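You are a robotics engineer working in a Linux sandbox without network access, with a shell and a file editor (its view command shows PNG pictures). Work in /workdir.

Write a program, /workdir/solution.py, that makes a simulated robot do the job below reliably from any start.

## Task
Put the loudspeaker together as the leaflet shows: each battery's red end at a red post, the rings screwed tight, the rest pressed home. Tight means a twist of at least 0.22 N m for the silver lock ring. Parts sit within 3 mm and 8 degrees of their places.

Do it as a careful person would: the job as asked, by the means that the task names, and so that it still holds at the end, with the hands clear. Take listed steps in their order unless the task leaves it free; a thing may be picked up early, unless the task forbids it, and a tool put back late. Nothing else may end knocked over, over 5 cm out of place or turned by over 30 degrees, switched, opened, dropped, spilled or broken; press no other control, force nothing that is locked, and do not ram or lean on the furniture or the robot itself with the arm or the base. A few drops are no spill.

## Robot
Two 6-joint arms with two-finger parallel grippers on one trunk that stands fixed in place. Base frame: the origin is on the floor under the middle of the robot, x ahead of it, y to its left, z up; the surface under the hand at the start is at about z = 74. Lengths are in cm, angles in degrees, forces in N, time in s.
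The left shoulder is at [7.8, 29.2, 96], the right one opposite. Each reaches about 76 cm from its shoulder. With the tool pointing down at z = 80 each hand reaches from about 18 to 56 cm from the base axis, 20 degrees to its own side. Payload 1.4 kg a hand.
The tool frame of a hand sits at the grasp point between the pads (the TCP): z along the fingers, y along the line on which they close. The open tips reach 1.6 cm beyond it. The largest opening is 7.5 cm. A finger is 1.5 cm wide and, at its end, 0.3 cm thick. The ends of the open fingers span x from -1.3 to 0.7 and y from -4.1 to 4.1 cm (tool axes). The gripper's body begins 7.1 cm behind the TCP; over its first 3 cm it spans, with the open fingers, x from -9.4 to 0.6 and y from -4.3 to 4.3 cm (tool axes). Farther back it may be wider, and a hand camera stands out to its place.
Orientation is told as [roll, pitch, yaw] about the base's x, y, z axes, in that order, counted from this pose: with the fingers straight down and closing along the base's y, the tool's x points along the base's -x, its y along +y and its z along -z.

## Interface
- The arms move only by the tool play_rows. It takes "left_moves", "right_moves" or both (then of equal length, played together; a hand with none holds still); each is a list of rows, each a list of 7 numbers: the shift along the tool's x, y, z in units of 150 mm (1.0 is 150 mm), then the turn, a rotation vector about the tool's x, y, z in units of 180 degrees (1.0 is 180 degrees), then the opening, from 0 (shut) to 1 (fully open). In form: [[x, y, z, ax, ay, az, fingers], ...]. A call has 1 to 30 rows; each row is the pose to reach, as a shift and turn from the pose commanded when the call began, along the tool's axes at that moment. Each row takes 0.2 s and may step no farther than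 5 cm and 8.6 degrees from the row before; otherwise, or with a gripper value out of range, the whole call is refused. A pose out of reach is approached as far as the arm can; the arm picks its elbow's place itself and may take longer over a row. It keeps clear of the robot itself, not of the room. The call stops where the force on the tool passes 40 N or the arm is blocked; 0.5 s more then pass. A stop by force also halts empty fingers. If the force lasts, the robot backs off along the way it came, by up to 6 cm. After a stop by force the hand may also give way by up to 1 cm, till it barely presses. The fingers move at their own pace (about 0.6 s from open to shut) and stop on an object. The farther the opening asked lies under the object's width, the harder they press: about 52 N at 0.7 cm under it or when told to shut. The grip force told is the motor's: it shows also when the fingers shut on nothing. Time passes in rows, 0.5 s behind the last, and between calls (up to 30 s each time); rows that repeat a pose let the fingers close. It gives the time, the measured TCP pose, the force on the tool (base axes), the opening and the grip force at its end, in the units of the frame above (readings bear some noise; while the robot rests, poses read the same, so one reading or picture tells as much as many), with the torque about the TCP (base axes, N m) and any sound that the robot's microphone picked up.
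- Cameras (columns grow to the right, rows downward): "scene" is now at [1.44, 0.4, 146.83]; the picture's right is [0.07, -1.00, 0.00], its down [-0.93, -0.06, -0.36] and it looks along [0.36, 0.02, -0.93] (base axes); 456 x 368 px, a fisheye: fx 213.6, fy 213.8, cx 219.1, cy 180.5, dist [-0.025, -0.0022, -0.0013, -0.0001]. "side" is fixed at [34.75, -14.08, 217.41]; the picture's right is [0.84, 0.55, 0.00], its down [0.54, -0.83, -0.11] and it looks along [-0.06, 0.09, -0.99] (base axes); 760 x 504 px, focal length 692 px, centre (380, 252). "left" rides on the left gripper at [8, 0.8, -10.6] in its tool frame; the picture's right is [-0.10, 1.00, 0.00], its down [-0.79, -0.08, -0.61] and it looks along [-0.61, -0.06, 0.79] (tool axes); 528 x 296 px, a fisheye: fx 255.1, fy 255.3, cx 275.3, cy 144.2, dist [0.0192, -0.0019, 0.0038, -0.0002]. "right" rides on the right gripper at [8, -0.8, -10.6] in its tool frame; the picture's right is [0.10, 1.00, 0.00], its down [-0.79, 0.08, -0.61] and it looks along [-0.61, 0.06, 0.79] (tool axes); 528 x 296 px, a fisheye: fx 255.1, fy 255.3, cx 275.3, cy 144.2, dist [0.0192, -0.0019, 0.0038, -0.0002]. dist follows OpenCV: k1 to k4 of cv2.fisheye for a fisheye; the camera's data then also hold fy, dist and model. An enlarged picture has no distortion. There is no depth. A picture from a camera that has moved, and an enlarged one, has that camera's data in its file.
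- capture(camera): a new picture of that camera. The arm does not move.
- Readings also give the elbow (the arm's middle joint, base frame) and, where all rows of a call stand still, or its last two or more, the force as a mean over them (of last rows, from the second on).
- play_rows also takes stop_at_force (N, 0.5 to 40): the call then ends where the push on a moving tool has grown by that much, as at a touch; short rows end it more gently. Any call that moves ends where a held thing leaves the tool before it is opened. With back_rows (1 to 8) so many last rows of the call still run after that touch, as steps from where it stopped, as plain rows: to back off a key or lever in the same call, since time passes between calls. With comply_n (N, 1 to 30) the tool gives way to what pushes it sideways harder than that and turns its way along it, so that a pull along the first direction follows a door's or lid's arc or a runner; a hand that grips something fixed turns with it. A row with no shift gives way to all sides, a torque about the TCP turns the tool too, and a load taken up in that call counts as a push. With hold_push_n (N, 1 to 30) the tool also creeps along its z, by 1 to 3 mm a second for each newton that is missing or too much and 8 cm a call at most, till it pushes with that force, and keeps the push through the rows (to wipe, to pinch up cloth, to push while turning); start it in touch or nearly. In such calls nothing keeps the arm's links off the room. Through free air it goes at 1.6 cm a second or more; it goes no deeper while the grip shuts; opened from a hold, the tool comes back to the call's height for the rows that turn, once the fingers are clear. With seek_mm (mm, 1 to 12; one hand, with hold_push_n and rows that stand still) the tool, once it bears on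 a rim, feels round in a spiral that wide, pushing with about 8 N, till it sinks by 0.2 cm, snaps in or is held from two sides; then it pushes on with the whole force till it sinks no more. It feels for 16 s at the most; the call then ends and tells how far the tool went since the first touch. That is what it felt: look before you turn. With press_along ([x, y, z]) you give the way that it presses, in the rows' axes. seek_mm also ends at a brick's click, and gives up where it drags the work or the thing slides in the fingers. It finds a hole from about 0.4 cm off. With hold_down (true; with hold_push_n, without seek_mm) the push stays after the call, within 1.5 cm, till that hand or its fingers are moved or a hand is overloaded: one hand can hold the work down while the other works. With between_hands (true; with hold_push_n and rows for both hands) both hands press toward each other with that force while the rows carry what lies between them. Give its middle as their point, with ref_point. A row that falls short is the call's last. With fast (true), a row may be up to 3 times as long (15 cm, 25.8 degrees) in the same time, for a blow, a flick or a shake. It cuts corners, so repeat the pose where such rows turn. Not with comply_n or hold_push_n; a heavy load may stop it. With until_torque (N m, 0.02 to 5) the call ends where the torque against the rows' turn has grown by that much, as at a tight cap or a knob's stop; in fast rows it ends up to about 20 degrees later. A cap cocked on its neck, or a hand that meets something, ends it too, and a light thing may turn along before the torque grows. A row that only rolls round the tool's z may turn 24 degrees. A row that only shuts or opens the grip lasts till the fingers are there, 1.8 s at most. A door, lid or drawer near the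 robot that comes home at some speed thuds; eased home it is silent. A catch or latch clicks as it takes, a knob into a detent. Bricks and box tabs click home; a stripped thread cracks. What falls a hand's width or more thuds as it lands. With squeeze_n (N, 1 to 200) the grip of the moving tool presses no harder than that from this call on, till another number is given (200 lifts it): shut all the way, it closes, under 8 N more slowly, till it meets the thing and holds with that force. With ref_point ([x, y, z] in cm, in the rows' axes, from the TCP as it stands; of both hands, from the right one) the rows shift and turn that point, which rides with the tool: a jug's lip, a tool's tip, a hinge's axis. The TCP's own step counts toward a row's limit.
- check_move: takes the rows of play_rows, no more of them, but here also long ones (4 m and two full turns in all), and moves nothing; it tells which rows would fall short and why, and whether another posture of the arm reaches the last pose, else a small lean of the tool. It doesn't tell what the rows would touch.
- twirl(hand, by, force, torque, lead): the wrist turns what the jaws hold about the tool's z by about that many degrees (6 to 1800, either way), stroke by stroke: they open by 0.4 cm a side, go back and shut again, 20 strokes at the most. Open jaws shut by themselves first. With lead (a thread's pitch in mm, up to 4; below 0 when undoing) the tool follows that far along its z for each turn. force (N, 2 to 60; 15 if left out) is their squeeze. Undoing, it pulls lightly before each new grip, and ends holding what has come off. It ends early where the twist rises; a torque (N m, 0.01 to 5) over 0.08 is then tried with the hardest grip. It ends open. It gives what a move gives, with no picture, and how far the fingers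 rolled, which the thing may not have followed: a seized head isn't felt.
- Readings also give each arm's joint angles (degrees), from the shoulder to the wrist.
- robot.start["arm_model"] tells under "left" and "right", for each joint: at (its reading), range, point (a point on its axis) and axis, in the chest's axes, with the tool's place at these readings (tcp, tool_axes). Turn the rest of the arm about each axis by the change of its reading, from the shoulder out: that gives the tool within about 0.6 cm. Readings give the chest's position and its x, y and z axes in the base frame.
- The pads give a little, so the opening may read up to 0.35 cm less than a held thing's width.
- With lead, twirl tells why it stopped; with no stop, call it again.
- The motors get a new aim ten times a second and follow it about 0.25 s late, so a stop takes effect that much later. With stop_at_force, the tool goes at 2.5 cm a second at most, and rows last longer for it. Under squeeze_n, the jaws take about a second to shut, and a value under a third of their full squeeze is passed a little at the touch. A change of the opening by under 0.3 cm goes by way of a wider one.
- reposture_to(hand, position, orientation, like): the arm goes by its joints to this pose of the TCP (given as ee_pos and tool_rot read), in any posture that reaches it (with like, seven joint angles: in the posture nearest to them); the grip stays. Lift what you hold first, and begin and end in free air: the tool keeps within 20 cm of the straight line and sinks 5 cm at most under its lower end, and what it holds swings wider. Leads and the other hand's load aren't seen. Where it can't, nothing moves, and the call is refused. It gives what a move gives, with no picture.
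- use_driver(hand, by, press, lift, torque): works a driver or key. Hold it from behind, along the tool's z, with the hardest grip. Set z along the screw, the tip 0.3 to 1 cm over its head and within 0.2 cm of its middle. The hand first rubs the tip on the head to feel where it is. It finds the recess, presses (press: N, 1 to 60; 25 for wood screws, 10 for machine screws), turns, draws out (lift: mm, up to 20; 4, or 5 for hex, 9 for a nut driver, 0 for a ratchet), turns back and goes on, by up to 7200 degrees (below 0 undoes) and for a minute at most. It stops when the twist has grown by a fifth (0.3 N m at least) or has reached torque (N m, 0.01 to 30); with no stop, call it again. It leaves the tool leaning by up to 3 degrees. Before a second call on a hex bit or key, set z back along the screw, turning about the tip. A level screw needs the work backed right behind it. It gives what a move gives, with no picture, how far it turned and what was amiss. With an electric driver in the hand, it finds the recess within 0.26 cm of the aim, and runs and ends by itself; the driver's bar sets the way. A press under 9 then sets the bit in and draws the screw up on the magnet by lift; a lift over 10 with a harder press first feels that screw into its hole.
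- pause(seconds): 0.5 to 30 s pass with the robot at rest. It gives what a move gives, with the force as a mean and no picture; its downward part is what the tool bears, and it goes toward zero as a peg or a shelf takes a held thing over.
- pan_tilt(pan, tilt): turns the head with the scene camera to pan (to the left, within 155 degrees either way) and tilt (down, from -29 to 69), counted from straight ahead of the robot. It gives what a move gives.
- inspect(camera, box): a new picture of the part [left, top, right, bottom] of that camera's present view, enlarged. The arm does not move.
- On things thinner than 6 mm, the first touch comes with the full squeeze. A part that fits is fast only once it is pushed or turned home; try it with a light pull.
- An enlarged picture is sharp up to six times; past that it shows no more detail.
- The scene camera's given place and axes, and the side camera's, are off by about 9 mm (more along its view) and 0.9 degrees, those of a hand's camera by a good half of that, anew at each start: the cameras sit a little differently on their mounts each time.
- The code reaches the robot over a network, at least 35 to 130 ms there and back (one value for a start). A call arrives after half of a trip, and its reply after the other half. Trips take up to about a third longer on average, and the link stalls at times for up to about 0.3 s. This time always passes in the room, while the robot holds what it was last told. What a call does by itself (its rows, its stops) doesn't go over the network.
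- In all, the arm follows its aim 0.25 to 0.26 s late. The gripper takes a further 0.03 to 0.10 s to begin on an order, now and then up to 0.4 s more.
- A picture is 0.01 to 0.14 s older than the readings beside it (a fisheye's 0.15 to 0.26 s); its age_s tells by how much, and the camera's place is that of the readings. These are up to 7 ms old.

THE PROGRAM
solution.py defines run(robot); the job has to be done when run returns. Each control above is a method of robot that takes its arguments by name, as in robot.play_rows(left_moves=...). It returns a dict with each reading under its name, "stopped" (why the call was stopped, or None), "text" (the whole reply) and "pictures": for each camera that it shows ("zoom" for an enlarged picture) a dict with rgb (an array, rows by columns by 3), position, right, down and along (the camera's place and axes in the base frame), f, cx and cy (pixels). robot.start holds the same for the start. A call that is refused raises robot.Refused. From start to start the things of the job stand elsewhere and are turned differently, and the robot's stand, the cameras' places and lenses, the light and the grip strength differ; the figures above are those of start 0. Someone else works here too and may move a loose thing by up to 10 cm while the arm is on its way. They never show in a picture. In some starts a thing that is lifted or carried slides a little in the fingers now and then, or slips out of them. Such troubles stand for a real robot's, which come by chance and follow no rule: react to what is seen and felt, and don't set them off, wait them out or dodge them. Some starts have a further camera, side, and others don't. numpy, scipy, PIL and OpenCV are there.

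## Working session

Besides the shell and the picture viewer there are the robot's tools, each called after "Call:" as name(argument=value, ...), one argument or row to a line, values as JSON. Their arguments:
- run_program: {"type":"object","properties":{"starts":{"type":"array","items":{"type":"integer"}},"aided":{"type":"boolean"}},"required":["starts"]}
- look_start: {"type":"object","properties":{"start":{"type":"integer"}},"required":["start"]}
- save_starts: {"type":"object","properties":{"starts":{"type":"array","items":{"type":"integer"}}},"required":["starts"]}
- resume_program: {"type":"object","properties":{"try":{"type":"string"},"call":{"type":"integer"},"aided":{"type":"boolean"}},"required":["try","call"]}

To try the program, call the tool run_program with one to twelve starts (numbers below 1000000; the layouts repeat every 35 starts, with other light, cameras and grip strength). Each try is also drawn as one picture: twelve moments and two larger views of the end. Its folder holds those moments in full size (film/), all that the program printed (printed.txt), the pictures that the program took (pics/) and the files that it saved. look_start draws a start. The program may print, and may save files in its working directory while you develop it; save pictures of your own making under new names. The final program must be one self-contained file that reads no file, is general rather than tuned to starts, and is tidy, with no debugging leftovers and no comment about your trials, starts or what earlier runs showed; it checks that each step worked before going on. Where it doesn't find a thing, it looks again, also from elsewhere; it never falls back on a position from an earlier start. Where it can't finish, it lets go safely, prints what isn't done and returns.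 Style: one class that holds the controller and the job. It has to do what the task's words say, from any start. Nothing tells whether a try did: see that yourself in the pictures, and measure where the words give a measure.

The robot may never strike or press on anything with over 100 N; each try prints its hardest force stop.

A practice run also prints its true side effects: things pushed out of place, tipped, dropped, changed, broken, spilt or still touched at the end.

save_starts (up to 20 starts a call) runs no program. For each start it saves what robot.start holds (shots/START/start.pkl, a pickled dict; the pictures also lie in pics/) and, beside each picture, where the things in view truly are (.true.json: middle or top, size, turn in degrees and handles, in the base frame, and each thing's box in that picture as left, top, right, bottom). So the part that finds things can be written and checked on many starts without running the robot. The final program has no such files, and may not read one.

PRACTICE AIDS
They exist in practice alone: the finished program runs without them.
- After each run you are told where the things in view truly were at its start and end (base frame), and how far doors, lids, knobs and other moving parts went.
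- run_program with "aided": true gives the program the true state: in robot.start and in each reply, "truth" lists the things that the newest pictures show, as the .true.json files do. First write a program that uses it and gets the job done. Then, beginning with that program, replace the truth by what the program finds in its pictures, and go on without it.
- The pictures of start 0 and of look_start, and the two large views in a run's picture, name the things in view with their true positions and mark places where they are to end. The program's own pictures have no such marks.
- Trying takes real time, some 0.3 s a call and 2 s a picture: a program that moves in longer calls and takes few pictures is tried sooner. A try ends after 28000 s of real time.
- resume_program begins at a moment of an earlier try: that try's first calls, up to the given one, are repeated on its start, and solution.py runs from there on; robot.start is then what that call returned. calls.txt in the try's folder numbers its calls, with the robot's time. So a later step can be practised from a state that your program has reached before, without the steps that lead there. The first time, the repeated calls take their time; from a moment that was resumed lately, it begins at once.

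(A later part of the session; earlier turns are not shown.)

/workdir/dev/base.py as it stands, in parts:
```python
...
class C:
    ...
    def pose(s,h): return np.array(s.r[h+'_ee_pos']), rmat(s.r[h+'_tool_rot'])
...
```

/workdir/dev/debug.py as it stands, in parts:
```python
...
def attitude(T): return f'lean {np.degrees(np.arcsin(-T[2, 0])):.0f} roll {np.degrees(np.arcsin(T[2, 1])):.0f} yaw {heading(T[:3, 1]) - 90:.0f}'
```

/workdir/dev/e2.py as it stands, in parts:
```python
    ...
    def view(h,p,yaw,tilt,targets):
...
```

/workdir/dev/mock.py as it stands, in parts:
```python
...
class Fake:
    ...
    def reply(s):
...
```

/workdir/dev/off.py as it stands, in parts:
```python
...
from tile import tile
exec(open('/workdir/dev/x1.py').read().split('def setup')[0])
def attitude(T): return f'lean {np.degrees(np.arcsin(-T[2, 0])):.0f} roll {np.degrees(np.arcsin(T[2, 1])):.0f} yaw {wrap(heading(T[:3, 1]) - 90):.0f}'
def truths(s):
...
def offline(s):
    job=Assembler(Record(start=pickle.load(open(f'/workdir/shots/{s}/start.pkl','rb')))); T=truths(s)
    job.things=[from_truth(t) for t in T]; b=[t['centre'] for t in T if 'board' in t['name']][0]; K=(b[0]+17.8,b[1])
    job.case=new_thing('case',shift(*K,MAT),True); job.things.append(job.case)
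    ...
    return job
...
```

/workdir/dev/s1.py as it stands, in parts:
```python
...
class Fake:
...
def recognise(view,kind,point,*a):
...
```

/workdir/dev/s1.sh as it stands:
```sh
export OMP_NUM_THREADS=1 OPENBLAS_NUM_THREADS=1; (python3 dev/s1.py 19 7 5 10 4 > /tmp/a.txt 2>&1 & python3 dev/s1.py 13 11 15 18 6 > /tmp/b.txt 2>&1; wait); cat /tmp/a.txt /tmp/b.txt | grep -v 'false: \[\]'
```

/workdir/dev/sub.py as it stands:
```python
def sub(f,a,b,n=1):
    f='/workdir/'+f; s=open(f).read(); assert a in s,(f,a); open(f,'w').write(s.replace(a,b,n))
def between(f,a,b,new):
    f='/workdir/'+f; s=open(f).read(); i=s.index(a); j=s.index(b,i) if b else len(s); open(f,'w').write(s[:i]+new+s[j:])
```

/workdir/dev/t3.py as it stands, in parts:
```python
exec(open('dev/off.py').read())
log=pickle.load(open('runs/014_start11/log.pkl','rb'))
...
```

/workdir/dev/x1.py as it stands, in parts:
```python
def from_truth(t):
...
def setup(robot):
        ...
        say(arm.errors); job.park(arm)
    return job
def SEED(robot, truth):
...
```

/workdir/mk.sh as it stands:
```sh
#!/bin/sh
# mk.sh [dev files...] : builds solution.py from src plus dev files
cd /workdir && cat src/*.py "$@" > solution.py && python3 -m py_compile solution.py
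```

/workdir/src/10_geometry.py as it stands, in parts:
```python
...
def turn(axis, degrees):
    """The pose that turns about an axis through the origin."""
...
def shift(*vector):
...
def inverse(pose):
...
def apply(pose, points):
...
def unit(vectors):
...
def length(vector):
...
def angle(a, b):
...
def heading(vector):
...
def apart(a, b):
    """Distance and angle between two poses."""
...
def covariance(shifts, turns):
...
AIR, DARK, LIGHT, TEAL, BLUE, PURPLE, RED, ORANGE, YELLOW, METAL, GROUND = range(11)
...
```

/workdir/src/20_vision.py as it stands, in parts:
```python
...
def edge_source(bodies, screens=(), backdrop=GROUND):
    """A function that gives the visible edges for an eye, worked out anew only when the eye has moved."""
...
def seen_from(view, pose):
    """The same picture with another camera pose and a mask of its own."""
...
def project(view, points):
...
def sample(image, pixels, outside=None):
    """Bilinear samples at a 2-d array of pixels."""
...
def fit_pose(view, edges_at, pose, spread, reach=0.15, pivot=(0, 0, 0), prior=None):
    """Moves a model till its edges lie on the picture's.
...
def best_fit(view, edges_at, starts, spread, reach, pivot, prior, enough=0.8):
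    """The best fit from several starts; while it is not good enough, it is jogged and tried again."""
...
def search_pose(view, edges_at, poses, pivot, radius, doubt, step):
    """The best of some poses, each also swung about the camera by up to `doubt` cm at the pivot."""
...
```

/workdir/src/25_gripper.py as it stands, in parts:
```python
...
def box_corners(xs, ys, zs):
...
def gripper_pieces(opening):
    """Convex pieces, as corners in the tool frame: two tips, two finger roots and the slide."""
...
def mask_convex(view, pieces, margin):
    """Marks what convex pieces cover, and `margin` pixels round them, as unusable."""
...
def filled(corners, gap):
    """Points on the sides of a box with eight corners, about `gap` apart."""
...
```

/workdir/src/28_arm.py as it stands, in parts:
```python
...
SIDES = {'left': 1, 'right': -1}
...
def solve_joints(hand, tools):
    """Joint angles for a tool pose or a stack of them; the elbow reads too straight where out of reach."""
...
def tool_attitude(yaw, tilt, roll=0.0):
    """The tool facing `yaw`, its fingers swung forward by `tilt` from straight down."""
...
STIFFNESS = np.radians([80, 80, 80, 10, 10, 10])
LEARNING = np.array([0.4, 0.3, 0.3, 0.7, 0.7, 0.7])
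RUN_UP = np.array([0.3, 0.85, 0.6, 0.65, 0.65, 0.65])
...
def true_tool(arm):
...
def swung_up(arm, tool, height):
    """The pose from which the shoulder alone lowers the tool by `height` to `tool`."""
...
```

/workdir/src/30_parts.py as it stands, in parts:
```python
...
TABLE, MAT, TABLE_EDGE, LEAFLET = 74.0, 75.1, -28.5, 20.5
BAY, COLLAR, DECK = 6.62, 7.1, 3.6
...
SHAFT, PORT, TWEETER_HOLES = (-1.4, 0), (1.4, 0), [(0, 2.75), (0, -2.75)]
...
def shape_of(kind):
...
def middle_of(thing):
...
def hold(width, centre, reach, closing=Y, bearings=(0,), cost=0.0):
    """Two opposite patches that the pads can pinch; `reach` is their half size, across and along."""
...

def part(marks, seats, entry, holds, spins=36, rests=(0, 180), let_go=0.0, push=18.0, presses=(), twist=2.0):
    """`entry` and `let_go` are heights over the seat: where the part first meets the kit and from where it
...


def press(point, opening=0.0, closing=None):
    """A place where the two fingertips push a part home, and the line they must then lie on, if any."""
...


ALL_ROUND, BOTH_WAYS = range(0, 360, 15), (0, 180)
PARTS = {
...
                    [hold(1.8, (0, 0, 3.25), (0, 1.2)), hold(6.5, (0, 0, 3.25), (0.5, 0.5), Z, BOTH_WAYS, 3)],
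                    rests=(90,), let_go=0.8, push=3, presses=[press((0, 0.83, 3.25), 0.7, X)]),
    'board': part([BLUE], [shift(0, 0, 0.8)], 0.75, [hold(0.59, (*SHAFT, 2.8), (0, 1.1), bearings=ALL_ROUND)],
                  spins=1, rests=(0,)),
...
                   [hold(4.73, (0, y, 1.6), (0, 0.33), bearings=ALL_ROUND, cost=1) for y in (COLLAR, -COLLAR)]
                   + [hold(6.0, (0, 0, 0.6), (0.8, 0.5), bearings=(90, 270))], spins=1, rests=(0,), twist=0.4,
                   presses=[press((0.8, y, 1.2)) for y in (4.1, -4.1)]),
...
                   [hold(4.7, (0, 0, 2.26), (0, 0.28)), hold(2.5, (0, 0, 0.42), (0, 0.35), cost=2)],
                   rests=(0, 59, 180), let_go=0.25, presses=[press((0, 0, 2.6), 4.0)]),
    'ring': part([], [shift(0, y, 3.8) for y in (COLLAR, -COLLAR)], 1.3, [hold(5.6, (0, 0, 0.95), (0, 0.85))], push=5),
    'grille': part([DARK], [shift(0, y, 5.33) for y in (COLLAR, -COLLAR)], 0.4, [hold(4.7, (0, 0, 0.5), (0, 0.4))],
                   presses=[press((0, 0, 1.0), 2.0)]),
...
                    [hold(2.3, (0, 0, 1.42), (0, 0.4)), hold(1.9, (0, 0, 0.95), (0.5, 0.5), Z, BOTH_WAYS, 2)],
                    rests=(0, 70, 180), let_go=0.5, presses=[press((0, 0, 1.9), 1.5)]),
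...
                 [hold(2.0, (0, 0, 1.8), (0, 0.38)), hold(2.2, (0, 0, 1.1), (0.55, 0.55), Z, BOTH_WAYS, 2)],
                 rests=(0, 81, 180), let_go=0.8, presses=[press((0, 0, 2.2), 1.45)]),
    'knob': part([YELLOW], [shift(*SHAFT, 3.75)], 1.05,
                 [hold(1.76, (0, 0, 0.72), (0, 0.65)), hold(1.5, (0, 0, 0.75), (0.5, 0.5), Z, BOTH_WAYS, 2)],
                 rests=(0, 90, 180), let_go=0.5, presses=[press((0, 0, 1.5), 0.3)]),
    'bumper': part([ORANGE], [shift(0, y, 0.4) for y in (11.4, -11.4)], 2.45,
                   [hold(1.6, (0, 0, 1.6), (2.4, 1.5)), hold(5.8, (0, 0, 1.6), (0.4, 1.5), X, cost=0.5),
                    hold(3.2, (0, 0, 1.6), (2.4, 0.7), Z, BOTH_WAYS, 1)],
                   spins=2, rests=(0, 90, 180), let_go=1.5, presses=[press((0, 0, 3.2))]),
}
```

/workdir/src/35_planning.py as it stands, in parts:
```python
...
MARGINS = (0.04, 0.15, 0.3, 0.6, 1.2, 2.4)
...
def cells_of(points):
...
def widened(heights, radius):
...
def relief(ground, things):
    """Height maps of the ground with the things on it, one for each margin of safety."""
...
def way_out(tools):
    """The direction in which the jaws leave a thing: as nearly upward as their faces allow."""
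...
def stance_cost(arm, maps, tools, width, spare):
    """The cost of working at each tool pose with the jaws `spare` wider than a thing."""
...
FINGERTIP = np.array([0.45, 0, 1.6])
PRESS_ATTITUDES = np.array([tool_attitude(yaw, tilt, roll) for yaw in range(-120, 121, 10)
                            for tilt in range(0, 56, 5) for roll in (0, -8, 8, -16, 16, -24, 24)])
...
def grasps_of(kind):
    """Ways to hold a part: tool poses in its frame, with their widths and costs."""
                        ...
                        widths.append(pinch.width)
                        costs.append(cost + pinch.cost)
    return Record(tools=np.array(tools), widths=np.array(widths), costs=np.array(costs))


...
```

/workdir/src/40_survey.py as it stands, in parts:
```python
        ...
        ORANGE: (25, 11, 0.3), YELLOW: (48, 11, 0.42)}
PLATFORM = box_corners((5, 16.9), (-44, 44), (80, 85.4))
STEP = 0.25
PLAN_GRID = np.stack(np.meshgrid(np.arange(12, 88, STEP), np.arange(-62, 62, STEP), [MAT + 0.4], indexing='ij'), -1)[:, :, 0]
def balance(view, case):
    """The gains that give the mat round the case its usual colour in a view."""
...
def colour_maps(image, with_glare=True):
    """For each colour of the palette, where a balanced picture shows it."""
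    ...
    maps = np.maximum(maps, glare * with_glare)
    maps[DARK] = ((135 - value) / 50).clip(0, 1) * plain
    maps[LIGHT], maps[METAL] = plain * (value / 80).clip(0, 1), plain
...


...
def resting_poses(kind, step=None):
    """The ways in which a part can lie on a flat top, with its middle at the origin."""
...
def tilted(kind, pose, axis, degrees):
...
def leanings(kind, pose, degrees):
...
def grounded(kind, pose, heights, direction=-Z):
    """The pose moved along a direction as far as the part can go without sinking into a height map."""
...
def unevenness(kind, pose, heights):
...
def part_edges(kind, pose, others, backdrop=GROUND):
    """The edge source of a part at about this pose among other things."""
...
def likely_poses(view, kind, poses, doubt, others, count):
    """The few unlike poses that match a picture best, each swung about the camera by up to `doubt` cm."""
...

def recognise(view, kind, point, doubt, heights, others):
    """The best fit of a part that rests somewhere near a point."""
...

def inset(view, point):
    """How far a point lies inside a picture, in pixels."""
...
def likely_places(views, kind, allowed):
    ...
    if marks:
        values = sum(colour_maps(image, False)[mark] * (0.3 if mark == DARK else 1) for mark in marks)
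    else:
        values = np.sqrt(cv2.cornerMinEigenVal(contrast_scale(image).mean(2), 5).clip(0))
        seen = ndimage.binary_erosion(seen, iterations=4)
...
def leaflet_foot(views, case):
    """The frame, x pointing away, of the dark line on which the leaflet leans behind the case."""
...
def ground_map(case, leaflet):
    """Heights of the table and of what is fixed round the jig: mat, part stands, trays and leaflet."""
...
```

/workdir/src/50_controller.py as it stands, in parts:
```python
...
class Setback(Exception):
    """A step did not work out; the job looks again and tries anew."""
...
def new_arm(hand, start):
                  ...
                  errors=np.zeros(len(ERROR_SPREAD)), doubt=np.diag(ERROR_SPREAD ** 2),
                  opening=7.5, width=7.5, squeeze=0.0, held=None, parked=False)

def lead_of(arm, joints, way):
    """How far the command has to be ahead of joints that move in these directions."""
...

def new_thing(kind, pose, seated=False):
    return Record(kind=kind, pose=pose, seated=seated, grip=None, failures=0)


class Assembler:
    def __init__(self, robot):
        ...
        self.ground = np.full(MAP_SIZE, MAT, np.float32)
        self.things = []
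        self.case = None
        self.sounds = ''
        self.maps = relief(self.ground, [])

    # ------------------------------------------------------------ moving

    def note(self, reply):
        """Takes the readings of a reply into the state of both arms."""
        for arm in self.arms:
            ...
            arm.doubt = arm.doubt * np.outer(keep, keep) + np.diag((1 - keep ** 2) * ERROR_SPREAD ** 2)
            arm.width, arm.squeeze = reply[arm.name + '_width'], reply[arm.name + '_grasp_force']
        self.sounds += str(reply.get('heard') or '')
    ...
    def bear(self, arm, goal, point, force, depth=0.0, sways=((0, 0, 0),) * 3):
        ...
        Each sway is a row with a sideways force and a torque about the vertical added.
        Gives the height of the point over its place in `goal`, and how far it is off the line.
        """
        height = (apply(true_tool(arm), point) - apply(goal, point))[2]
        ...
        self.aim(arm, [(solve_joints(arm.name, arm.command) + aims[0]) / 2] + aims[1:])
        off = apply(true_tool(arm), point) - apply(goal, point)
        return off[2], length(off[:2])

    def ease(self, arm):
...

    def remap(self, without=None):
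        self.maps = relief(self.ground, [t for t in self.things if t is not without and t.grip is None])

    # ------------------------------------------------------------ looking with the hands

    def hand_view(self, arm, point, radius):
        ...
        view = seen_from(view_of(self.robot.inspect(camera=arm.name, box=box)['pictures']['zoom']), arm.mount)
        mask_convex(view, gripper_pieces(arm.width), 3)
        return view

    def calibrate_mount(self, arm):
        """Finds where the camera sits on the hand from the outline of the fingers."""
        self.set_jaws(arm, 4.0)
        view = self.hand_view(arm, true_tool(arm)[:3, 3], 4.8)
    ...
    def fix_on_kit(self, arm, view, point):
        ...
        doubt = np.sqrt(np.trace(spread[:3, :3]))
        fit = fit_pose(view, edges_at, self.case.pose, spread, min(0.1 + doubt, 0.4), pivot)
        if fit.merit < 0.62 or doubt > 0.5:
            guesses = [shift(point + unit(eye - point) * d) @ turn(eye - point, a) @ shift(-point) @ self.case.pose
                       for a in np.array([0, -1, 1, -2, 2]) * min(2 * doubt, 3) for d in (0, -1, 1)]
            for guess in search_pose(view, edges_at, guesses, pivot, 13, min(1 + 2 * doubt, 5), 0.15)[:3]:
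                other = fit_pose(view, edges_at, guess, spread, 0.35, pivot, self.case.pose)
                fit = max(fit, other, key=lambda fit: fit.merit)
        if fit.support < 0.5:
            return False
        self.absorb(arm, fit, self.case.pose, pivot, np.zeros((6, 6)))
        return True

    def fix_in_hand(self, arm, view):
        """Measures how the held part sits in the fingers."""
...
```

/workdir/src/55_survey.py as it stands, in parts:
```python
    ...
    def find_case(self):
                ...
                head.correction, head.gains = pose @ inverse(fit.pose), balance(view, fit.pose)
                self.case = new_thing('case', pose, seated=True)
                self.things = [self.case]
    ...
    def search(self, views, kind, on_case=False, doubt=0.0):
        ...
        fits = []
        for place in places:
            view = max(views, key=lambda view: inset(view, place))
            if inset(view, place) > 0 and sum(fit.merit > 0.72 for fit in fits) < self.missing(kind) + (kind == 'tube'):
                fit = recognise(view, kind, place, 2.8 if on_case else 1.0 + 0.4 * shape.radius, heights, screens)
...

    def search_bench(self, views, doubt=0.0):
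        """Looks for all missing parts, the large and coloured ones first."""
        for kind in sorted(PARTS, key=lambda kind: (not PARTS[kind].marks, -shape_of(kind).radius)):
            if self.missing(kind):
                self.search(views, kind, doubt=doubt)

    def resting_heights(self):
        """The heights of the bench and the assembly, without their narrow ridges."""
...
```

```bash
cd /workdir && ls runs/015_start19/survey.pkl
grep -n "enough\|LEAFLET" src/*.py | head
```

```text
runs/015_start19/survey.pkl
src/20_vision.py:136:def best_fit(view, edges_at, starts, spread, reach, pivot, prior, enough=0.8):
src/20_vision.py:137:    """The best fit from several starts; while it is not good enough, it is jogged and tried again."""
src/20_vision.py:140:        if 0.35 < fit.support < enough:
src/30_parts.py:5:TABLE, MAT, TABLE_EDGE, LEAFLET = 74.0, 75.1, -28.5, 20.5
src/35_planning.py:119:    """Places of the tool, at one attitude, at which the pads cover enough of a patch."""
src/40_survey.py:117:    def refined(pose, tilt, enough=0.0):
src/40_survey.py:120:        fit = best_fit(view, part_edges(kind, pose, others), [pose], spread, 0.25, shape.middle, pose, enough)
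src/40_survey.py:188:    return lines[darkness(lines, np.arange(-LEAFLET, LEAFLET)).clip(0, strength.max()).mean(1).argmax()]
src/40_survey.py:200:    return np.maximum(ground, (TABLE + (3 * behind + 1).clip(0, 30)) * (np.abs(aside) < LEAFLET + 1.5)).astype(np.float32)
```

```bash
cd /workdir && cat > dev/t.py <<'E'
import sys; sys.argv=['x']
exec(open('dev/s1.py').read().split('CROPS={}')[0])
_j=judged
def judged(view,kind,fit):
    f=_j(view,kind,fit); print('   ',round(angle(f.pose[:3,2],Z)),apply(inverse(job.case.pose)@f.pose,shape_of(kind).middle),np.array([f.support,f.colour,f.merit])); return f
for seed,kind,p in (11,'woofer',(-24.7,7.9,.2)),(6,'woofer',(-13,-36,.2)),(15,'grille',None):
    R=Fake(seed); job=Assembler(R); job.find_case(); V=job.bench_views(); L=leaflet_foot(V,job.case.pose); job.ground=ground_map(job.case.pose,L)
    b=[t['centre'] for t in R.truth if 'board' in t['name']][0]
    if p is None: p=[np.array(t['centre'])-[b[0]+17.8,b[1],MAT] for t in R.truth if kind in t['name']][1]
    print(p); p=apply(job.case.pose,p); v=max(V,key=lambda v:inset(v,p)); recognise(v,kind,p+[.5,.5,0],2.4,job.resting_heights(),[])
E
python3 dev/t.py
```

```text
(-24.7, 7.9, 0.2)
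    1 [-25.06   7.83   0.21] [0.69 0.85 0.62]
    58 [-24.15   8.05   0.59] [0.75 0.81 0.65]
    60 [-24.4    8.71   0.56] [0.63 0.73 0.49]
    180 [-24.23   8.06   0.2 ] [0.59 0.57 0.35]
    57 [-24.16   8.06   0.61] [0.75 0.82 0.66]
(-13, -36, 0.2)
    1 [-13.04 -36.     0.19] [0.74 0.93 0.7 ]
    59 [-12.31 -36.69   0.59] [0.76 0.92 0.72]
    59 [-12.55 -36.76   0.56] [0.67 0.91 0.6 ]
    179 [-12.09 -36.95   0.25] [0.62 0.58 0.37]
    59 [-12.32 -36.69   0.59] [0.76 0.91 0.72]
[-23.9 -22.4  -0.6]
    179 [-24.44 -22.43  -0.57] [0.66 0.99 0.62]
    1 [-24.43 -22.43  -0.57] [0.65 0.99 0.65]
    1 [-24.43 -22.43  -0.57] [0.66 0.99 0.65]
```

```bash
cd /workdir && cat > dev/t.py <<'E'
exec(open('dev/sub.py').read())
f='src/40_survey.py'
between(f,"def recognise(","def inset(",'''def oddness(kind, pose):
    """What it counts against a pose that the part is not in its usual attitude."""
    return 0.05 * (abs(angle(pose[:3, 2], Z) - PARTS[kind].rests[0]) > 40)


def recognise(view, kind, point, doubt, heights, others):
    """The best fit of a part that rests somewhere near a point."""
    shape, sight = shape_of(kind), unit(point - view.pose[:3, 3])

    def refined(pose, tilt, enough=0.0):
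        pose, spread = grounded(kind, pose, heights, sight), covariance(0.4, (tilt, tilt, 8))
        fit = best_fit(view, part_edges(kind, pose, others), [pose], spread, 0.25, shape.middle, pose, enough)
        fit.pose, fit.tilt = grounded(kind, fit.pose, heights, sight), tilt
        fit.merit -= oddness(kind, fit.pose)
        return judged(view, kind, fit)

    poses = [shift(point) @ pose for pose in resting_poses(kind)]
    fits = [refined(pose, 1.5) for pose in likely_poses(view, kind, poses, doubt, others, 3)]
    for fit in sorted(fits, key=lambda fit: -fit.merit)[:2]:
        if fit.merit > 0.25 and unevenness(kind, fit.pose, widened(heights, 0.4)) > 0.3:
            leaning = likely_poses(view, kind, leanings(kind, fit.pose, min(20, 70 / shape.radius)), 0.6, others, 2)
            fits += [refined(pose, 10) for pose in [fit.pose, *leaning]]
    fits += [refined(fit.pose, fit.tilt, 0.85) for fit in sorted(fits, key=lambda fit: -fit.merit)[:2] if fit.merit > 0.45]
    return max(fits, key=lambda fit: fit.merit)


''')
sub(f,"for mark in marks)\n","for mark in marks)\n        values = ndimage.median_filter(values, min(9, int(0.55 * shape_of(kind).radius / STEP)))\n")
sub(f,"((135 - value) / 50)","((140 - value) / 40)")
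f='src/55_survey.py'
sub(f,"for place in places:","for rank, place in enumerate(places):")
sub(f,"                twins =","                fit.merit -= 0.0 if on_case else 0.015 * max(0, rank - 1)\n                twins =")
sub(f," + (kind == 'tube')","")
sub(f,"fit.merit > 0.72","fit.merit > 0.7")
sub(f,"""        \"\"\"Looks for all missing parts, the large and coloured ones first.\"\"\"
        for kind in sorted(PARTS, key=lambda kind: (not PARTS[kind].marks, -shape_of(kind).radius)):
""","""        for kind in CLEAREST_FIRST:
""")
sub('src/40_survey.py',"PLATFORM =","CLEAREST_FIRST = 'baffle', 'battery', 'bumper', 'board', 'grille', 'woofer', 'ring', 'knob', 'tweeter', 'tube'\nPLATFORM =")
E
python3 dev/t.py; sh dev/s1.sh
```

```text
== 19 case [0.24 1.43 0.01] leaflet [11.3  1. ] -2 [0.92 0.95 1.06] t 3 35 found 16
   tweeter BAD d 0.36 tilt 58/70 merit 0.75 sup 0.84 col 0.93
   false: [('grille', 0.66, -9, 19, 1)]
== 7 case [ 0.87  0.38 -0.  ] leaflet [16.  -4.9] 9 [0.94 0.94 0.98] t 3 36 found 16
   grille BAD d 0.93 tilt 164/22 merit 0.76 sup 0.92 col 0.88
   grille BAD d 0.95 tilt 16/21 merit 0.76 sup 0.90 col 0.87
  MISSING white bass tube [-0.3 19.8  1.1] 0 [(0.65, 0, 20, 1), (0.71, -22, 29, 0)]
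   false: [('grille', 0.6, -13, 36, -1), ('tube', 0.65, 0, 20, 1), ('tube', 0.71, -22, 29, 0)]
== 5 case [-0.53 -0.03  0.01] leaflet [15.5  4.9] 9 [1.15 1.13 1.27] t 2 30 found 16
== 10 case [-1.63  0.1   0.  ] leaflet [13.4 -2. ] -2 [0.96 0.96 0.99] t 2 32 found 16
   false: [('grille', 0.62, -19, -29, 1)]
== 4 case [ 0.11 -0.23 -0.  ] leaflet [14.5 -8. ] 1 [0.92 0.92 0.93] t 3 37 found 16
   false: [('grille', 0.63, -11, 18, 1)]
== 13 case [ 2.02 -1.06 -0.  ] leaflet [13.8 -0. ] -2 [1.08 1.08 1.14] t 3 54 found 16
  MISSING woofer [ 9.5 10.5  0.2] 0 [(0.86, -19, 23, 1), (-0.09, -7, -28, 2), (0.33, -4, -19, 2), (0.61, -23, 4, 1), (0.37, -4, -44, 1), (0.28, -5, -19, 1), (0.33, -7, 33, 1), (0.53, -25, 4, 0), (0.19, -4, -37, 1), (0.52, -4, 43, 1)]
  MISSING round grille [-24.3   3.5  -0.6] 0 [(0.51, -21, 22, 1), (0.91, -18, -32, -1), (0.64, 11, 11, -1), (0.38, -3, -19, 1), (0.23, -7, 33, -1), (0.63, -25, 3, -1), (0.33, -3, -19, 1), (-0.01, -3, -48, 2), (0.6, -25, 3, -1), (-0.23, -8, 24, 1)]
   false: [('grille', 0.64, 11, 11, -1), ('grille', 0.63, -25, 3, -1), ('grille', 0.6, -25, 3, -1), ('woofer', 0.61, -23, 4, 1)]
== 11 case [ 0.38  1.8  -0.  ] leaflet [16.6  3. ] -2 [1.19 1.18 1.23] t 3 37 found 16
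== 15 case [ 0.26  1.08 -0.01] leaflet [13.7 -5.9] 9 [1.02 1.06 1.16] t 2 29 found 16
   grille BAD d 0.53 tilt 1/0 merit 0.63 sup 0.66 col 1.00
== 18 case [-1.2   1.2   0.01] leaflet [16.8 -4.9] 10 [0.95 0.89 0.87] t 2 31 found 16
   battery BAD d 0.36 tilt 69/13 merit 0.83 sup 0.86 col 0.96
   bumper BAD d 0.22 tilt 10/0 merit 0.82 sup 0.83 col 0.97
   false: [('grille', 0.63, 1, 27, 1)]
== 6 case [-0.01 -1.02 -0.01] leaflet [14.8  9. ] -3 [0.9  0.87 0.91] t 2 28 found 16
   tube BAD d 1.47 tilt 0/0 merit 0.70 sup 0.73 col 0.94
```

```bash
cd /workdir && cat > dev/t.py <<'E'
exec(open('dev/sub.py').read())
f='src/40_survey.py'
sub(f,"maps[DARK] = ((140 - value) / 40).clip(0, 1) * plain","maps[DARK] = ((140 - value) / 40).clip(0, 1) * plain - (1 - plain) * (value > 110)")
sub(f,"colour_maps(image, False)[mark] *","colour_maps(image, False)[mark].clip(0) *")
sub(f,"    return 0.05 * (abs(angle(pose[:3, 2], Z) - PARTS[kind].rests[0]) > 40)","    return 0.05 * round(abs(angle(pose[:3, 2], Z) - PARTS[kind].rests[0]) / 100 + 0.1)")
f='src/30_parts.py'
between(f,"def part(","def press(",'''def part(marks, seats, entry, snug, holds, spins=36, rests=(0, 180), let_go=0.0, push=10.0, presses=(), twist=2.0):
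    """What the job needs to know of a kind of part.

    `marks` are its telling colours, `rests` the tilts at which it can lie and `spins` its symmetry.
    Heights over the seat: at `entry` it first meets the kit, under `snug` it is well in, and from
    `let_go` it may be released and pushed home at its `presses`.  It is set in with up to `push`
    newtons and must be lined up within `twist` degrees about the vertical.
    """
    return Record(marks=marks, seats=seats, entry=entry, snug=snug, holds=holds, rests=rests, let_go=let_go, push=push,
                  presses=presses, twist=twist, spins=np.array([turn(Z, 360 * k / spins) for k in range(spins)]))


''')
between(f,"PARTS = {",None,'''PARTS = {
    'battery': part([PURPLE, RED], [shift(0, y, 1.3) @ turn(X, 90) @ shift(0, 0, -3.25) for y in (BAY, -BAY)], 1.5, 0.8,
                    [hold(1.8, (0, 0, 3.25), (0, 1.2)), hold(6.5, (0, 0, 3.25), (0.5, 0.5), Z, BOTH_WAYS, 3)],
                    rests=(90,), let_go=0.8, push=5, presses=[press((0, 0.83, 3.25), 0.7, X)], twist=1.5),
    'board': part([BLUE], [shift(0, 0, 0.8)], 0.75, 0.25, [hold(0.59, (*SHAFT, 2.8), (0, 1.1), bearings=ALL_ROUND)],
                  spins=1, rests=(0,), push=4, twist=1.0),
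    'baffle': part([TEAL], [shift(0, 0, 2.4)], 2.4, 0.35,
                   [hold(4.73, (0, y, 1.6), (0, 0.33), bearings=ALL_ROUND) for y in (COLLAR, -COLLAR)],
                   spins=1, rests=(0,), push=5, presses=[press((0.8, y, 1.2)) for y in (4.1, -4.1)], twist=0.4),
    'woofer': part([DARK, YELLOW], [shift(0, y, 2.5) for y in (COLLAR, -COLLAR)], 1.0, 0.35,
                   [hold(4.7, (0, 0, 2.26), (0, 0.28)), hold(2.5, (0, 0, 0.42), (0, 0.35), cost=2)],
                   rests=(0, 59, 180), let_go=0.25, push=4),
    'ring': part([], [shift(0, y, 3.8) for y in (COLLAR, -COLLAR)], 1.3, 0.65, [hold(5.6, (0, 0, 0.95), (0, 0.85))],
                 rests=(0, 90, 180), push=4),
    'grille': part([DARK], [shift(0, y, 5.33) for y in (COLLAR, -COLLAR)], 0.4, 0.2, [hold(4.7, (0, 0, 0.5), (0, 0.4))],
                   rests=(0, 90), presses=[press((0, 0, 1.0), 2.0)]),
    'tweeter': part([ORANGE, DARK], [shift(*at, DECK - 1.0) for at in TWEETER_HOLES], 1.0, 0.55,
                    [hold(2.3, (0, 0, 1.42), (0, 0.4)), hold(1.9, (0, 0, 0.95), (0.5, 0.5), Z, BOTH_WAYS, 2)],
                    rests=(0, 70, 180), let_go=0.5, presses=[press((0, 0, 1.9), 1.5)]),
    'tube': part([], [shift(*PORT, DECK - 1.42)], 1.42, 0.85,
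                 [hold(2.0, (0, 0, 1.8), (0, 0.38)), hold(2.2, (0, 0, 1.1), (0.55, 0.55), Z, BOTH_WAYS, 2)],
                 rests=(0, 81, 180), let_go=0.8, presses=[press((0, 0, 2.2), 1.45)]),
    'knob': part([YELLOW], [shift(*SHAFT, 3.72)], 1.05, 0.55,
                 [hold(1.76, (0, 0, 0.72), (0, 0.65)), hold(1.5, (0, 0, 0.75), (0.5, 0.5), Z, BOTH_WAYS, 2)],
                 rests=(0, 90, 180), let_go=0.5, presses=[press((0, 0, 1.5), 0.3)]),
    'bumper': part([ORANGE], [shift(0, y, 0.4) @ turn(Z, 0) for y in (11.4, -11.4)], 2.45, 1.55,
                   [hold(1.6, (0, 0, 1.6), (2.4, 1.5)), hold(5.8, (0, 0, 1.6), (0.4, 1.5), X, cost=0.5),
                    hold(3.2, (0, 0, 1.6), (2.4, 0.7), Z, BOTH_WAYS, 1)],
                   spins=2, rests=(0, 90, 180), let_go=1.5, presses=[press((0, 0, 3.2))], twist=1.0),
}
'''.replace(" @ turn(Z, 0)",""))

f='src/50_controller.py'
sub(f,"opening=7.5, width=7.5, squeeze=0.0, held=None, parked=False)","opening=7.5, width=7.5, held=None, parked=False, gains=np.ones(3, np.float32))")
sub(f,"""def new_thing(kind, pose, seated=False):
    return Record(kind=kind, pose=pose, seated=seated, grip=None, failures=0)
""","""def new_thing(kind, pose, spread=None):
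    \"\"\"A thing on the bench: loose with the covariance of its pose, or else seated.  `grip` is its pose in a hand.\"\"\"
    return Record(kind=kind, pose=pose, spread=spread, seated=spread is None, grip=None, width=0.0, snapped=False)
""")
sub(f,"""        self.things = []
        self.case = None
        self.sounds = ''
        self.maps = relief(self.ground, [])
""","""        self.maps = relief(self.ground, [])
        self.head = self.case = None
        self.things, self.steps, self.doubted = [], [], []
        self.sounds = ''
        self.chance = np.random.default_rng(0)
""")
sub(f,"arm.width, arm.squeeze = reply[arm.name + '_width'], reply[arm.name + '_grasp_force']","arm.width = reply[arm.name + '_width']")
sub(f,"""        Gives the height of the point over its place in `goal`, and how far it is off the line.
""","""        Gives the height of the point over its place in `goal`.
""")
sub(f,"""        off = apply(true_tool(arm), point) - apply(goal, point)
        return off[2], length(off[:2])
""","""        return (apply(true_tool(arm), point) - apply(goal, point))[2] + GIVE * force
""")
sub('src/28_arm.py',"LEARNING =","GIVE = 0.03  # cm a newton that a pushing tool reads lower than it is\nLEARNING =")
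between(f,"    def remap(","    # ------------------------------------------------------------ looking with the hands",'''    def withdraw(self, arm, distance):
        """Takes the hand straight away from what it touched."""
        tool = true_tool(arm)
        goal = self.raised(arm, shift(distance * way_out(tool)) @ tool, 0)
        self.follow(arm, self.line(arm, goal, 4.0), rest=1)

    def remap(self, without=None):
        """Makes the height maps anew.  Round a thing that is left out, the ground counts as no lower than its foot."""
        ground = self.ground.copy()
        if without and without.grip is None and not without.seated:
            row, column = map(int, cells_of(middle_of(without)))
            near = ground[max(row - 40, 0):row + 40, max(column - 40, 0):column + 40]
            np.maximum(near, min(apply(without.pose, shape_of(without.kind).points)[:, 2].min(), MAT), near)
        self.maps = relief(ground, [t for t in self.things if t is not without and t.grip is None])

''')
sub(f,"""        mask_convex(view, gripper_pieces(arm.width), 3)
        return view
""","""        view.image *= arm.gains
        mask_convex(view, gripper_pieces(arm.width), 3)
        return view
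""")
between(f,"        fit = fit_pose(view, edges_at, self.case.pose, spread, min(0.1","        if fit.support < 0.5:",'''        fit = fit_pose(view, edges_at, self.case.pose, spread, min(0.1 + doubt, 0.4), pivot)
        if fit.support < 0.78 or doubt > 0.5:
            guesses = [shift(point + unit(eye - point) * d) @ turn(eye - point, a) @ shift(-point) @ self.case.pose
                       for a in np.array([0, -1, 1, -2, 2]) * min(2 * doubt, 3) for d in np.array([0, -1, 1]) * min(doubt, 1.2)]
            starts = search_pose(view, edges_at, guesses, pivot, 13, min(1 + 2 * doubt, 5), 0.15)[:3]
            fit = max(fit, best_fit(view, edges_at, [fit.pose, *starts], spread, 0.3, pivot, self.case.pose),
                      key=lambda fit: fit.merit)
''')
sub(f,"        if fit.support < 0.5:\n            return False\n        self.absorb","        if fit.support < 0.58:\n            return False\n        self.absorb")
between(f,"    def fix_in_hand(",None,'''    def calibrate(self, arm):
        """Learns an arm's errors from a few looks at the case."""
        if not any(self.calibrate_mount(arm, opening) for opening in (4.0, 2.5, 5.5)):
            print(f'The {arm.name} fingers are not recognised; trusting the place given for the camera.')
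        middle, side = self.case.pose[:3, 3], SIDES[arm.name]
        for ahead, aside, yaw, tilt in (-6, 3, 10, 35), (-9, 12, -30, 15), (-7, 8, -70, 30):
            self.travel(arm, self.raised(arm, shift(middle + [ahead, aside * side, 12]) @ tool_attitude(yaw * side, tilt), 0))
            view = self.hand_view(arm, middle, 13)
            if self.fix_on_kit(arm, view, middle):
                arm.gains = arm.gains * balance(seen_from(view, true_tool(arm) @ arm.mount), self.case.pose) ** 0.7
        self.park(arm)

    def fit_in_hand(self, arm, view, search):
        thing, shape = arm.held, shape_of(arm.held.kind)
        edges_at, pivot = edge_source([(shape, np.eye(4))], backdrop=AIR), apply(inverse(thing.grip), Z)
        spread = covariance((0.15, 0.08, 0.15), (2, 4, 3))
        fit = fit_pose(view, edges_at, thing.grip, spread, 0.15, pivot)
        if search and fit.support < 0.75:
            guesses = [thing.grip] + [shift(Z) @ turn(axis, degrees) @ shift(-Z) @ thing.grip
                                      for axis, steps in ((Y, (8, 16, 26, 38)), (Z, (8, 16)))
                                      for step in steps for degrees in (-step, step)]
            starts = search_pose(view, edges_at, guesses, pivot, min(shape.radius, 7), 1.0, 0.06)[:3]
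            fit = best_fit(view, edges_at, [fit.pose, *starts], spread * 4, 0.15, pivot, thing.grip, 0.75)
        return fit

    def fix_in_hand(self, arm):
        """Measures how the held part sits in the fingers."""
        thing, shape = arm.held, shape_of(arm.held.kind)
        if arm.width < thing.width - 0.6:
            raise Setback(f'the {thing.kind} is not in the hand')
        view = self.hand_view(arm, apply(true_tool(arm) @ thing.grip, shape.middle), shape.radius + 0.6)
        fit = self.fit_in_hand(arm, view, True)
        if fit.support < 0.42:
            raise Setback(f'the {thing.kind} does not sit in the fingers as it should')
        thing.grip = fit.pose

    def fix_on_thing(self, arm, thing, anew=False):
        """Measures where a loose part lies before the hand; `anew` also tries the other ways it might lie."""
        kind, shape, point = thing.kind, shape_of(thing.kind), middle_of(thing)
        total = self.hand_spread(arm, point) + thing.spread
        doubt = min(np.sqrt(np.trace(total[:3, :3])), 1.2)
        view = self.hand_view(arm, point, shape.radius + 1 + 2 * doubt)
        view.pose = true_tool(arm) @ arm.mount
        others, sight = [t for t in self.things if t.seated], unit(point - view.pose[:3, 3])

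        def refined(starts, prior, spread):
            fit = best_fit(view, part_edges(kind, starts[0], others), starts, spread, 0.2, shape.middle, prior, 0.75)
            fit.merit -= oddness(kind, fit.pose)
            return judged(view, kind, fit)

        starts = [thing.pose]
        if anew or doubt > 0.3:
            poses = [shift(sight * doubt * step) @ thing.pose for step in (0, -0.6, 0.6, -1.3, 1.3)]
            starts += likely_poses(view, kind, poses, 1 + 2 * doubt, others, 1)
        fit = refined(starts, thing.pose, total)
        if anew and fit.merit < 0.85:
            centre = apply(fit.pose, shape.middle) if fit.merit > 0.4 else point
            poses = [shift(centre) @ pose for pose in resting_poses(kind)] + leanings(kind, fit.pose, min(18, 60 / shape.radius))
            for pose in likely_poses(view, kind, poses, 1 + 2 * doubt, others, 3):
                prior = shift(point - apply(pose, shape.middle)) @ pose
                other = refined([pose], prior, total + covariance(0.3, 8))
                if other.merit > fit.merit + 0.03:
                    fit, thing.pose, thing.spread = other, prior, covariance(0.5, 10)
        if fit.merit < 0.42:
            self.doubted.append((kind, point))
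            raise Setback(f'the {kind} is not where it was')
        thing.pose = self.absorb(arm, fit, thing.pose, shape.middle, thing.spread)
        thing.spread = np.linalg.inv(np.linalg.inv(thing.spread) + fit.information) + covariance(0.05, 0.5)
''')
sub(f,"def calibrate_mount(self, arm):","def calibrate_mount(self, arm, opening):")
sub(f,"self.set_jaws(arm, 4.0)","self.set_jaws(arm, opening)")

f='src/55_survey.py'
sub(f,"new_thing('case', pose, seated=True)","new_thing('case', pose)")
between(f,"        for fit in sorted(fits","    def search_bench",'''
        def rating(fit):
            middle = apply(fit.pose, shape.middle)
            return fit.merit - 0.12 * sum(name == kind and length(point - middle) < 2 for name, point in self.doubted)

        for fit in sorted(fits, key=rating, reverse=True)[:self.missing(kind)]:
            if fit.merit > 0.5 + 0.08 * on_case and rating(fit) > 0.35:
                tilt = 1.5 if unevenness(kind, fit.pose, widened(heights, 1.0)) < 0.3 else 8
                self.things.append(new_thing(kind, fit.pose, covariance(doubt + 0.1 + 0.05 * tilt, (tilt, tilt, 4))))

''')
sub(f,"sum(fit.merit > 0.7 for fit in fits) < self.missing(kind)","sum(fit.merit > 0.78 for fit in fits) < self.missing(kind)")
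sub(f,"    def resting_heights",'''    def survey(self, wanted=None):
        """Looks anew at where all loose parts lie; for a wanted kind also on the case, and with the hands."""
        self.things = [thing for thing in self.things if thing.seated]
        views = self.bench_views()
        self.search_bench(views)
        if wanted and self.missing(wanted):
            self.search([self.head_view(self.case.pose[:3, 3], 15)], wanted, on_case=True)
        self.remap()
        if wanted and not self.loose(wanted):
            self.search_with_hands(wanted)

    def search_with_hands(self, kind):
        """Looks for a part from the arms' side, where the head may not see it."""
        for arm in self.arms:
            self.engage(arm)
            side = SIDES[arm.name]
            for ahead, aside in (-18, 30), (-18, 8), (0, 4), (2, 24):
                point = apply(self.case.pose, (ahead, aside * side, 0))
                bearing, tilt = heading(point - [6, 30 * side, 0]), np.interp(point[0], (25, 60), (25, 40))
                goal = shift(max(point[0] - 3, 30), point[1], MAT + 15) @ tool_attitude(bearing / 2, tilt)
                self.travel(arm, self.raised(arm, goal, 0))
                view = self.hand_view(arm, point, 20)
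                view.pose = true_tool(arm) @ arm.mount
                self.search([view], kind, on_case=ahead == 0, doubt=0.5)
                if self.loose(kind):
                    self.remap()
                    return

    def loose(self, kind):
        return [thing for thing in self.things if thing.kind == kind and not thing.seated]

    def battery_seat(self, view, seat):
        """A battery's seat, turned so that its red end points to the bay's red post."""
        middle = apply(seat, shape_of('battery').middle)
        red = colour_maps(view.image, False)[RED]
        post = box_corners((-0.4, 0.4), (-0.15, 0.15), (0.0, 0.5))
        ahead, behind = (sample(red, project(view, middle + way * 3.4 * seat[:3, 2] + filled(post, 0.1))[None]).mean()
                         for way in (1, -1))
        return seat if ahead >= behind else shift(middle) @ turn(Z, 180) @ shift(-middle) @ seat

    def resting_heights''')
E
python3 dev/t.py
cat > src/60_handling.py <<'E'

    # ------------------------------------------------------------ choosing grasps

    def stances(self, arm, kind, pose, grasps, spare, lifts=(0,), every=1):
        """For each grasp of a part at a pose: the least cost, and the spun and lifted pose that has it."""
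        spins = PARTS[kind].spins[::every if len(PARTS[kind].spins) > 2 else 1]
        poses = np.array([shift(0, 0, lift) @ pose @ spin for lift in lifts for spin in spins])
        costs = np.full((len(grasps.tools), len(poses)), np.inf)
        downward = grasps.tools[:, :3, 2] @ poses[:, 2, :3].T < -0.5
        level = np.abs(grasps.tools[:, :3, 1] @ poses[:, 2, :3].T) < 0.6
        for width in np.unique(grasps.widths):
            rows, columns = np.nonzero(downward & level & (grasps.widths == width)[:, None])
            if len(rows):
                costs[rows, columns] = stance_cost(arm, self.maps, poses[columns] @ grasps.tools[rows], width, spare)
        costs += np.repeat(np.array(lifts) * 2 + (np.array(lifts) > 0), len(spins))
        return costs.min(1), poses[costs.argmin(1)]

    def seat_ways(self, arm, kind, seat, grasps):
        """For each grasp: what it costs to put the part in its seat, and the pose at which it is let go."""
        lifts = np.unique(np.linspace(0, PARTS[kind].let_go, 4))
        costs, poses = self.stances(arm, kind, seat, grasps, 0.4, lifts)
        crosswise = ((poses @ grasps.tools)[:, :3, 1] @ self.case.pose[:3, 0]) ** 2
        return Record(costs=1.5 * costs + crosswise * shape_of(kind).radius / 2, poses=poses, final=np.ones(len(costs), bool))

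    def stopovers(self, kind):
        """Poses in which a part can be laid down on free, flat spots of the bench."""
        shape = shape_of(kind)
        top, bottom = widened(self.maps[0], min(shape.radius, 4) + 2), -widened(-self.ground, min(shape.radius, 4) + 0.5)
        spots = PLAN_GRID[::4, ::4].reshape(-1, 3)
        spots = spots[((top - bottom)[cells_of(spots)] < 0.2) & (apply(inverse(self.case.pose), spots)[:, 0] > TABLE_EDGE + 7)]
        spots = np.unique([spots[np.linalg.norm(spots[:, :2] - aim, axis=1).argmin()] for aim in HANDY_SPOTS], axis=0)
        poses = []
        for pose in resting_poses(kind, 30):
            foot = apply(pose, shape.points)[:, 2].min()
            poses += [shift(x, y, self.ground[cells_of(np.array([x, y]))] - foot) @ pose for x, y, _ in spots if pose[2, 2] > -0.9]
        footprints = [cells_of(apply(pose, shape.specks)) for pose in poses]
        return np.array([pose for pose, cells in zip(poses, footprints)
                         if self.maps[4][cells].max() - self.ground[cells].min() < MARGINS[4] + 0.2])

    def stopover_ways(self, arm, kind, stopovers, grasps):
        """For each stopover and grasp: the cost of picking up, and the cost and pose of putting down.

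        A part may be put down a little tilted about the jaws' axis; it then drops onto its base.
        """
        swings = [shift(FINGERTIP) @ turn(Y, degrees) @ shift(-FINGERTIP) for degrees in (0, -13, 13)]
        found = [[self.stances(arm, kind, pose, Record(tools=grasps.tools @ swing, widths=grasps.widths), 0.8, every=2)
                  for pose in stopovers] for swing in swings]
        costs, poses = (np.array([[item[k] for item in row] for row in found]) for k in (0, 1))
        poses = poses @ (grasps.tools @ np.array(swings)[:, None] @ np.linalg.inv(grasps.tools))[:, None]
        putting = costs + np.array([0, 3, 3])[:, None, None]
        best = putting.argmin(0)
        return costs[0], putting.min(0), np.take_along_axis(poses, best[None, ..., None, None], 0)[0]

    def add_detours(self, kind, ways):
        """Lowers the costs in each arm's ways to a seat by laying the part down and gripping it anew."""
        grasps, stopovers = grasps_of(kind), self.stopovers(kind)
        tables = [self.stopover_ways(arm, kind, stopovers, grasps) for arm in self.arms]
        for _ in range(3):
            onward = np.min([(picking + grasps.costs + way.costs).min(1) for (picking, _, _), way in zip(tables, ways)], 0)
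            for (_, putting, poses), way in zip(tables, ways):
                costs = putting + onward[:, None] + DETOUR
                better = np.flatnonzero(costs.min(0) < way.costs)
                way.costs[better], way.final[better] = costs.min(0)[better], False
                way.poses[better] = poses[costs.argmin(0)[better], better]

    def grasp_plan(self, arm, thing, way):
        """The cheapest grasp with which an arm can pick a part up and take it on its way."""
        grasps, able = grasps_of(thing.kind), np.flatnonzero(np.isfinite(way.costs))
        if not len(able):
            return Record(cost=np.inf)
        picking, picks = self.stances(arm, thing.kind, thing.pose, Record(tools=grasps.tools[able], widths=grasps.widths[able]), 1.2)
        total = picking + (grasps.costs + way.costs)[able]
        best = able[total.argmin()]
        return Record(cost=total.min(), arm=arm, thing=thing, way=way, grasp=grasps.tools[best], width=grasps.widths[best],
                      spin=inverse(thing.pose) @ picks[total.argmin()], place=way.poses[best], final=way.final[best])

    def choose(self, kind, seat, whim):
        """The best plan for bringing any loose part of a kind to a seat; `whim` varies it after failures."""
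        grasps, plans = grasps_of(kind), []
        if not self.loose(kind):
            raise Setback(f'no {kind} is in sight')
        others = [other for name, other in self.steps if name == kind and other is not seat and not self.done(kind, other)]
        for thing in self.loose(kind):
            self.remap(without=thing)
            ways = [self.seat_ways(arm, kind, seat, grasps) for arm in self.arms]
            lean = self.chance.normal(size=(2, 3, 3)) * whim
            for way, taste in zip(ways, lean):
                way.costs += np.abs(np.sum(grasps.tools[:, :3, :3] * taste, (1, 2)))
            plans.append(min((self.grasp_plan(arm, thing, way) for arm, way in zip(self.arms, ways)), key=lambda plan: plan.cost))
            elsewhere = [self.grasp_plan(arm, thing, self.seat_ways(arm, kind, other, grasps)).cost
                         for other in others for arm in self.arms]
            plans[-1].regret = min(plans[-1].cost, 35) - min([*elsewhere, 35])
            plans[-1].thing, plans[-1].ways = thing, ways
        for plan in sorted(plans, key=lambda plan: plan.regret):
            if plan.cost > DETOUR + 8:
                self.remap(without=plan.thing)
                self.add_detours(kind, plan.ways)
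                plan = min((self.grasp_plan(arm, plan.thing, way) for arm, way in zip(self.arms, plan.ways)), key=lambda plan: plan.cost)
            if np.isfinite(plan.cost):
                return plan
        self.doubted += [(kind, middle_of(thing)) for thing in self.loose(kind)]
        raise Setback(f'the {kind} cannot be gripped as it lies')

    def present_grasp(self, arm):
        return Record(tools=inverse(arm.held.grip)[None], widths=np.array([arm.held.width]))

    # ------------------------------------------------------------ picking up and putting down

    def pick(self, plan):
        """Picks a part up.  Gives the plan as it was revised at close sight, or None if the part needs another."""
        arm, thing = plan.arm, plan.thing
        self.remap()
        self.engage(arm)
        arm.opening = min(plan.width + 2.0, 7.5)
        self.travel(arm, self.raised(arm, thing.pose @ plan.spin @ plan.grasp, 5.0))
        self.fix_on_thing(arm, thing, anew=True)
        self.remap(without=thing)
        expected, plan = plan.cost, self.grasp_plan(arm, thing, plan.way)
        if plan.cost > expected + DETOUR:
            return None
        self.remap()
        tool = thing.pose @ plan.spin @ plan.grasp
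        arm.opening = min(plan.width + 1.2, 7.5)
        self.travel(arm, self.raised(arm, shift(2.4 * way_out(tool)) @ tool, 0))
        self.fix_on_thing(arm, thing)
        tool = thing.pose @ plan.spin @ plan.grasp
        self.follow(arm, self.line(arm, shift(1.5 * way_out(tool)) @ tool, 3.0))
        self.settle(arm, tool, 0.12, 0.09, 2.0)
        grip = inverse(true_tool(arm)) @ thing.pose @ plan.spin
        self.set_jaws(arm, plan.width + 0.4, plan.width + 0.4, plan.width, 0.0, 0.0, 0.0, squeeze_n=200)
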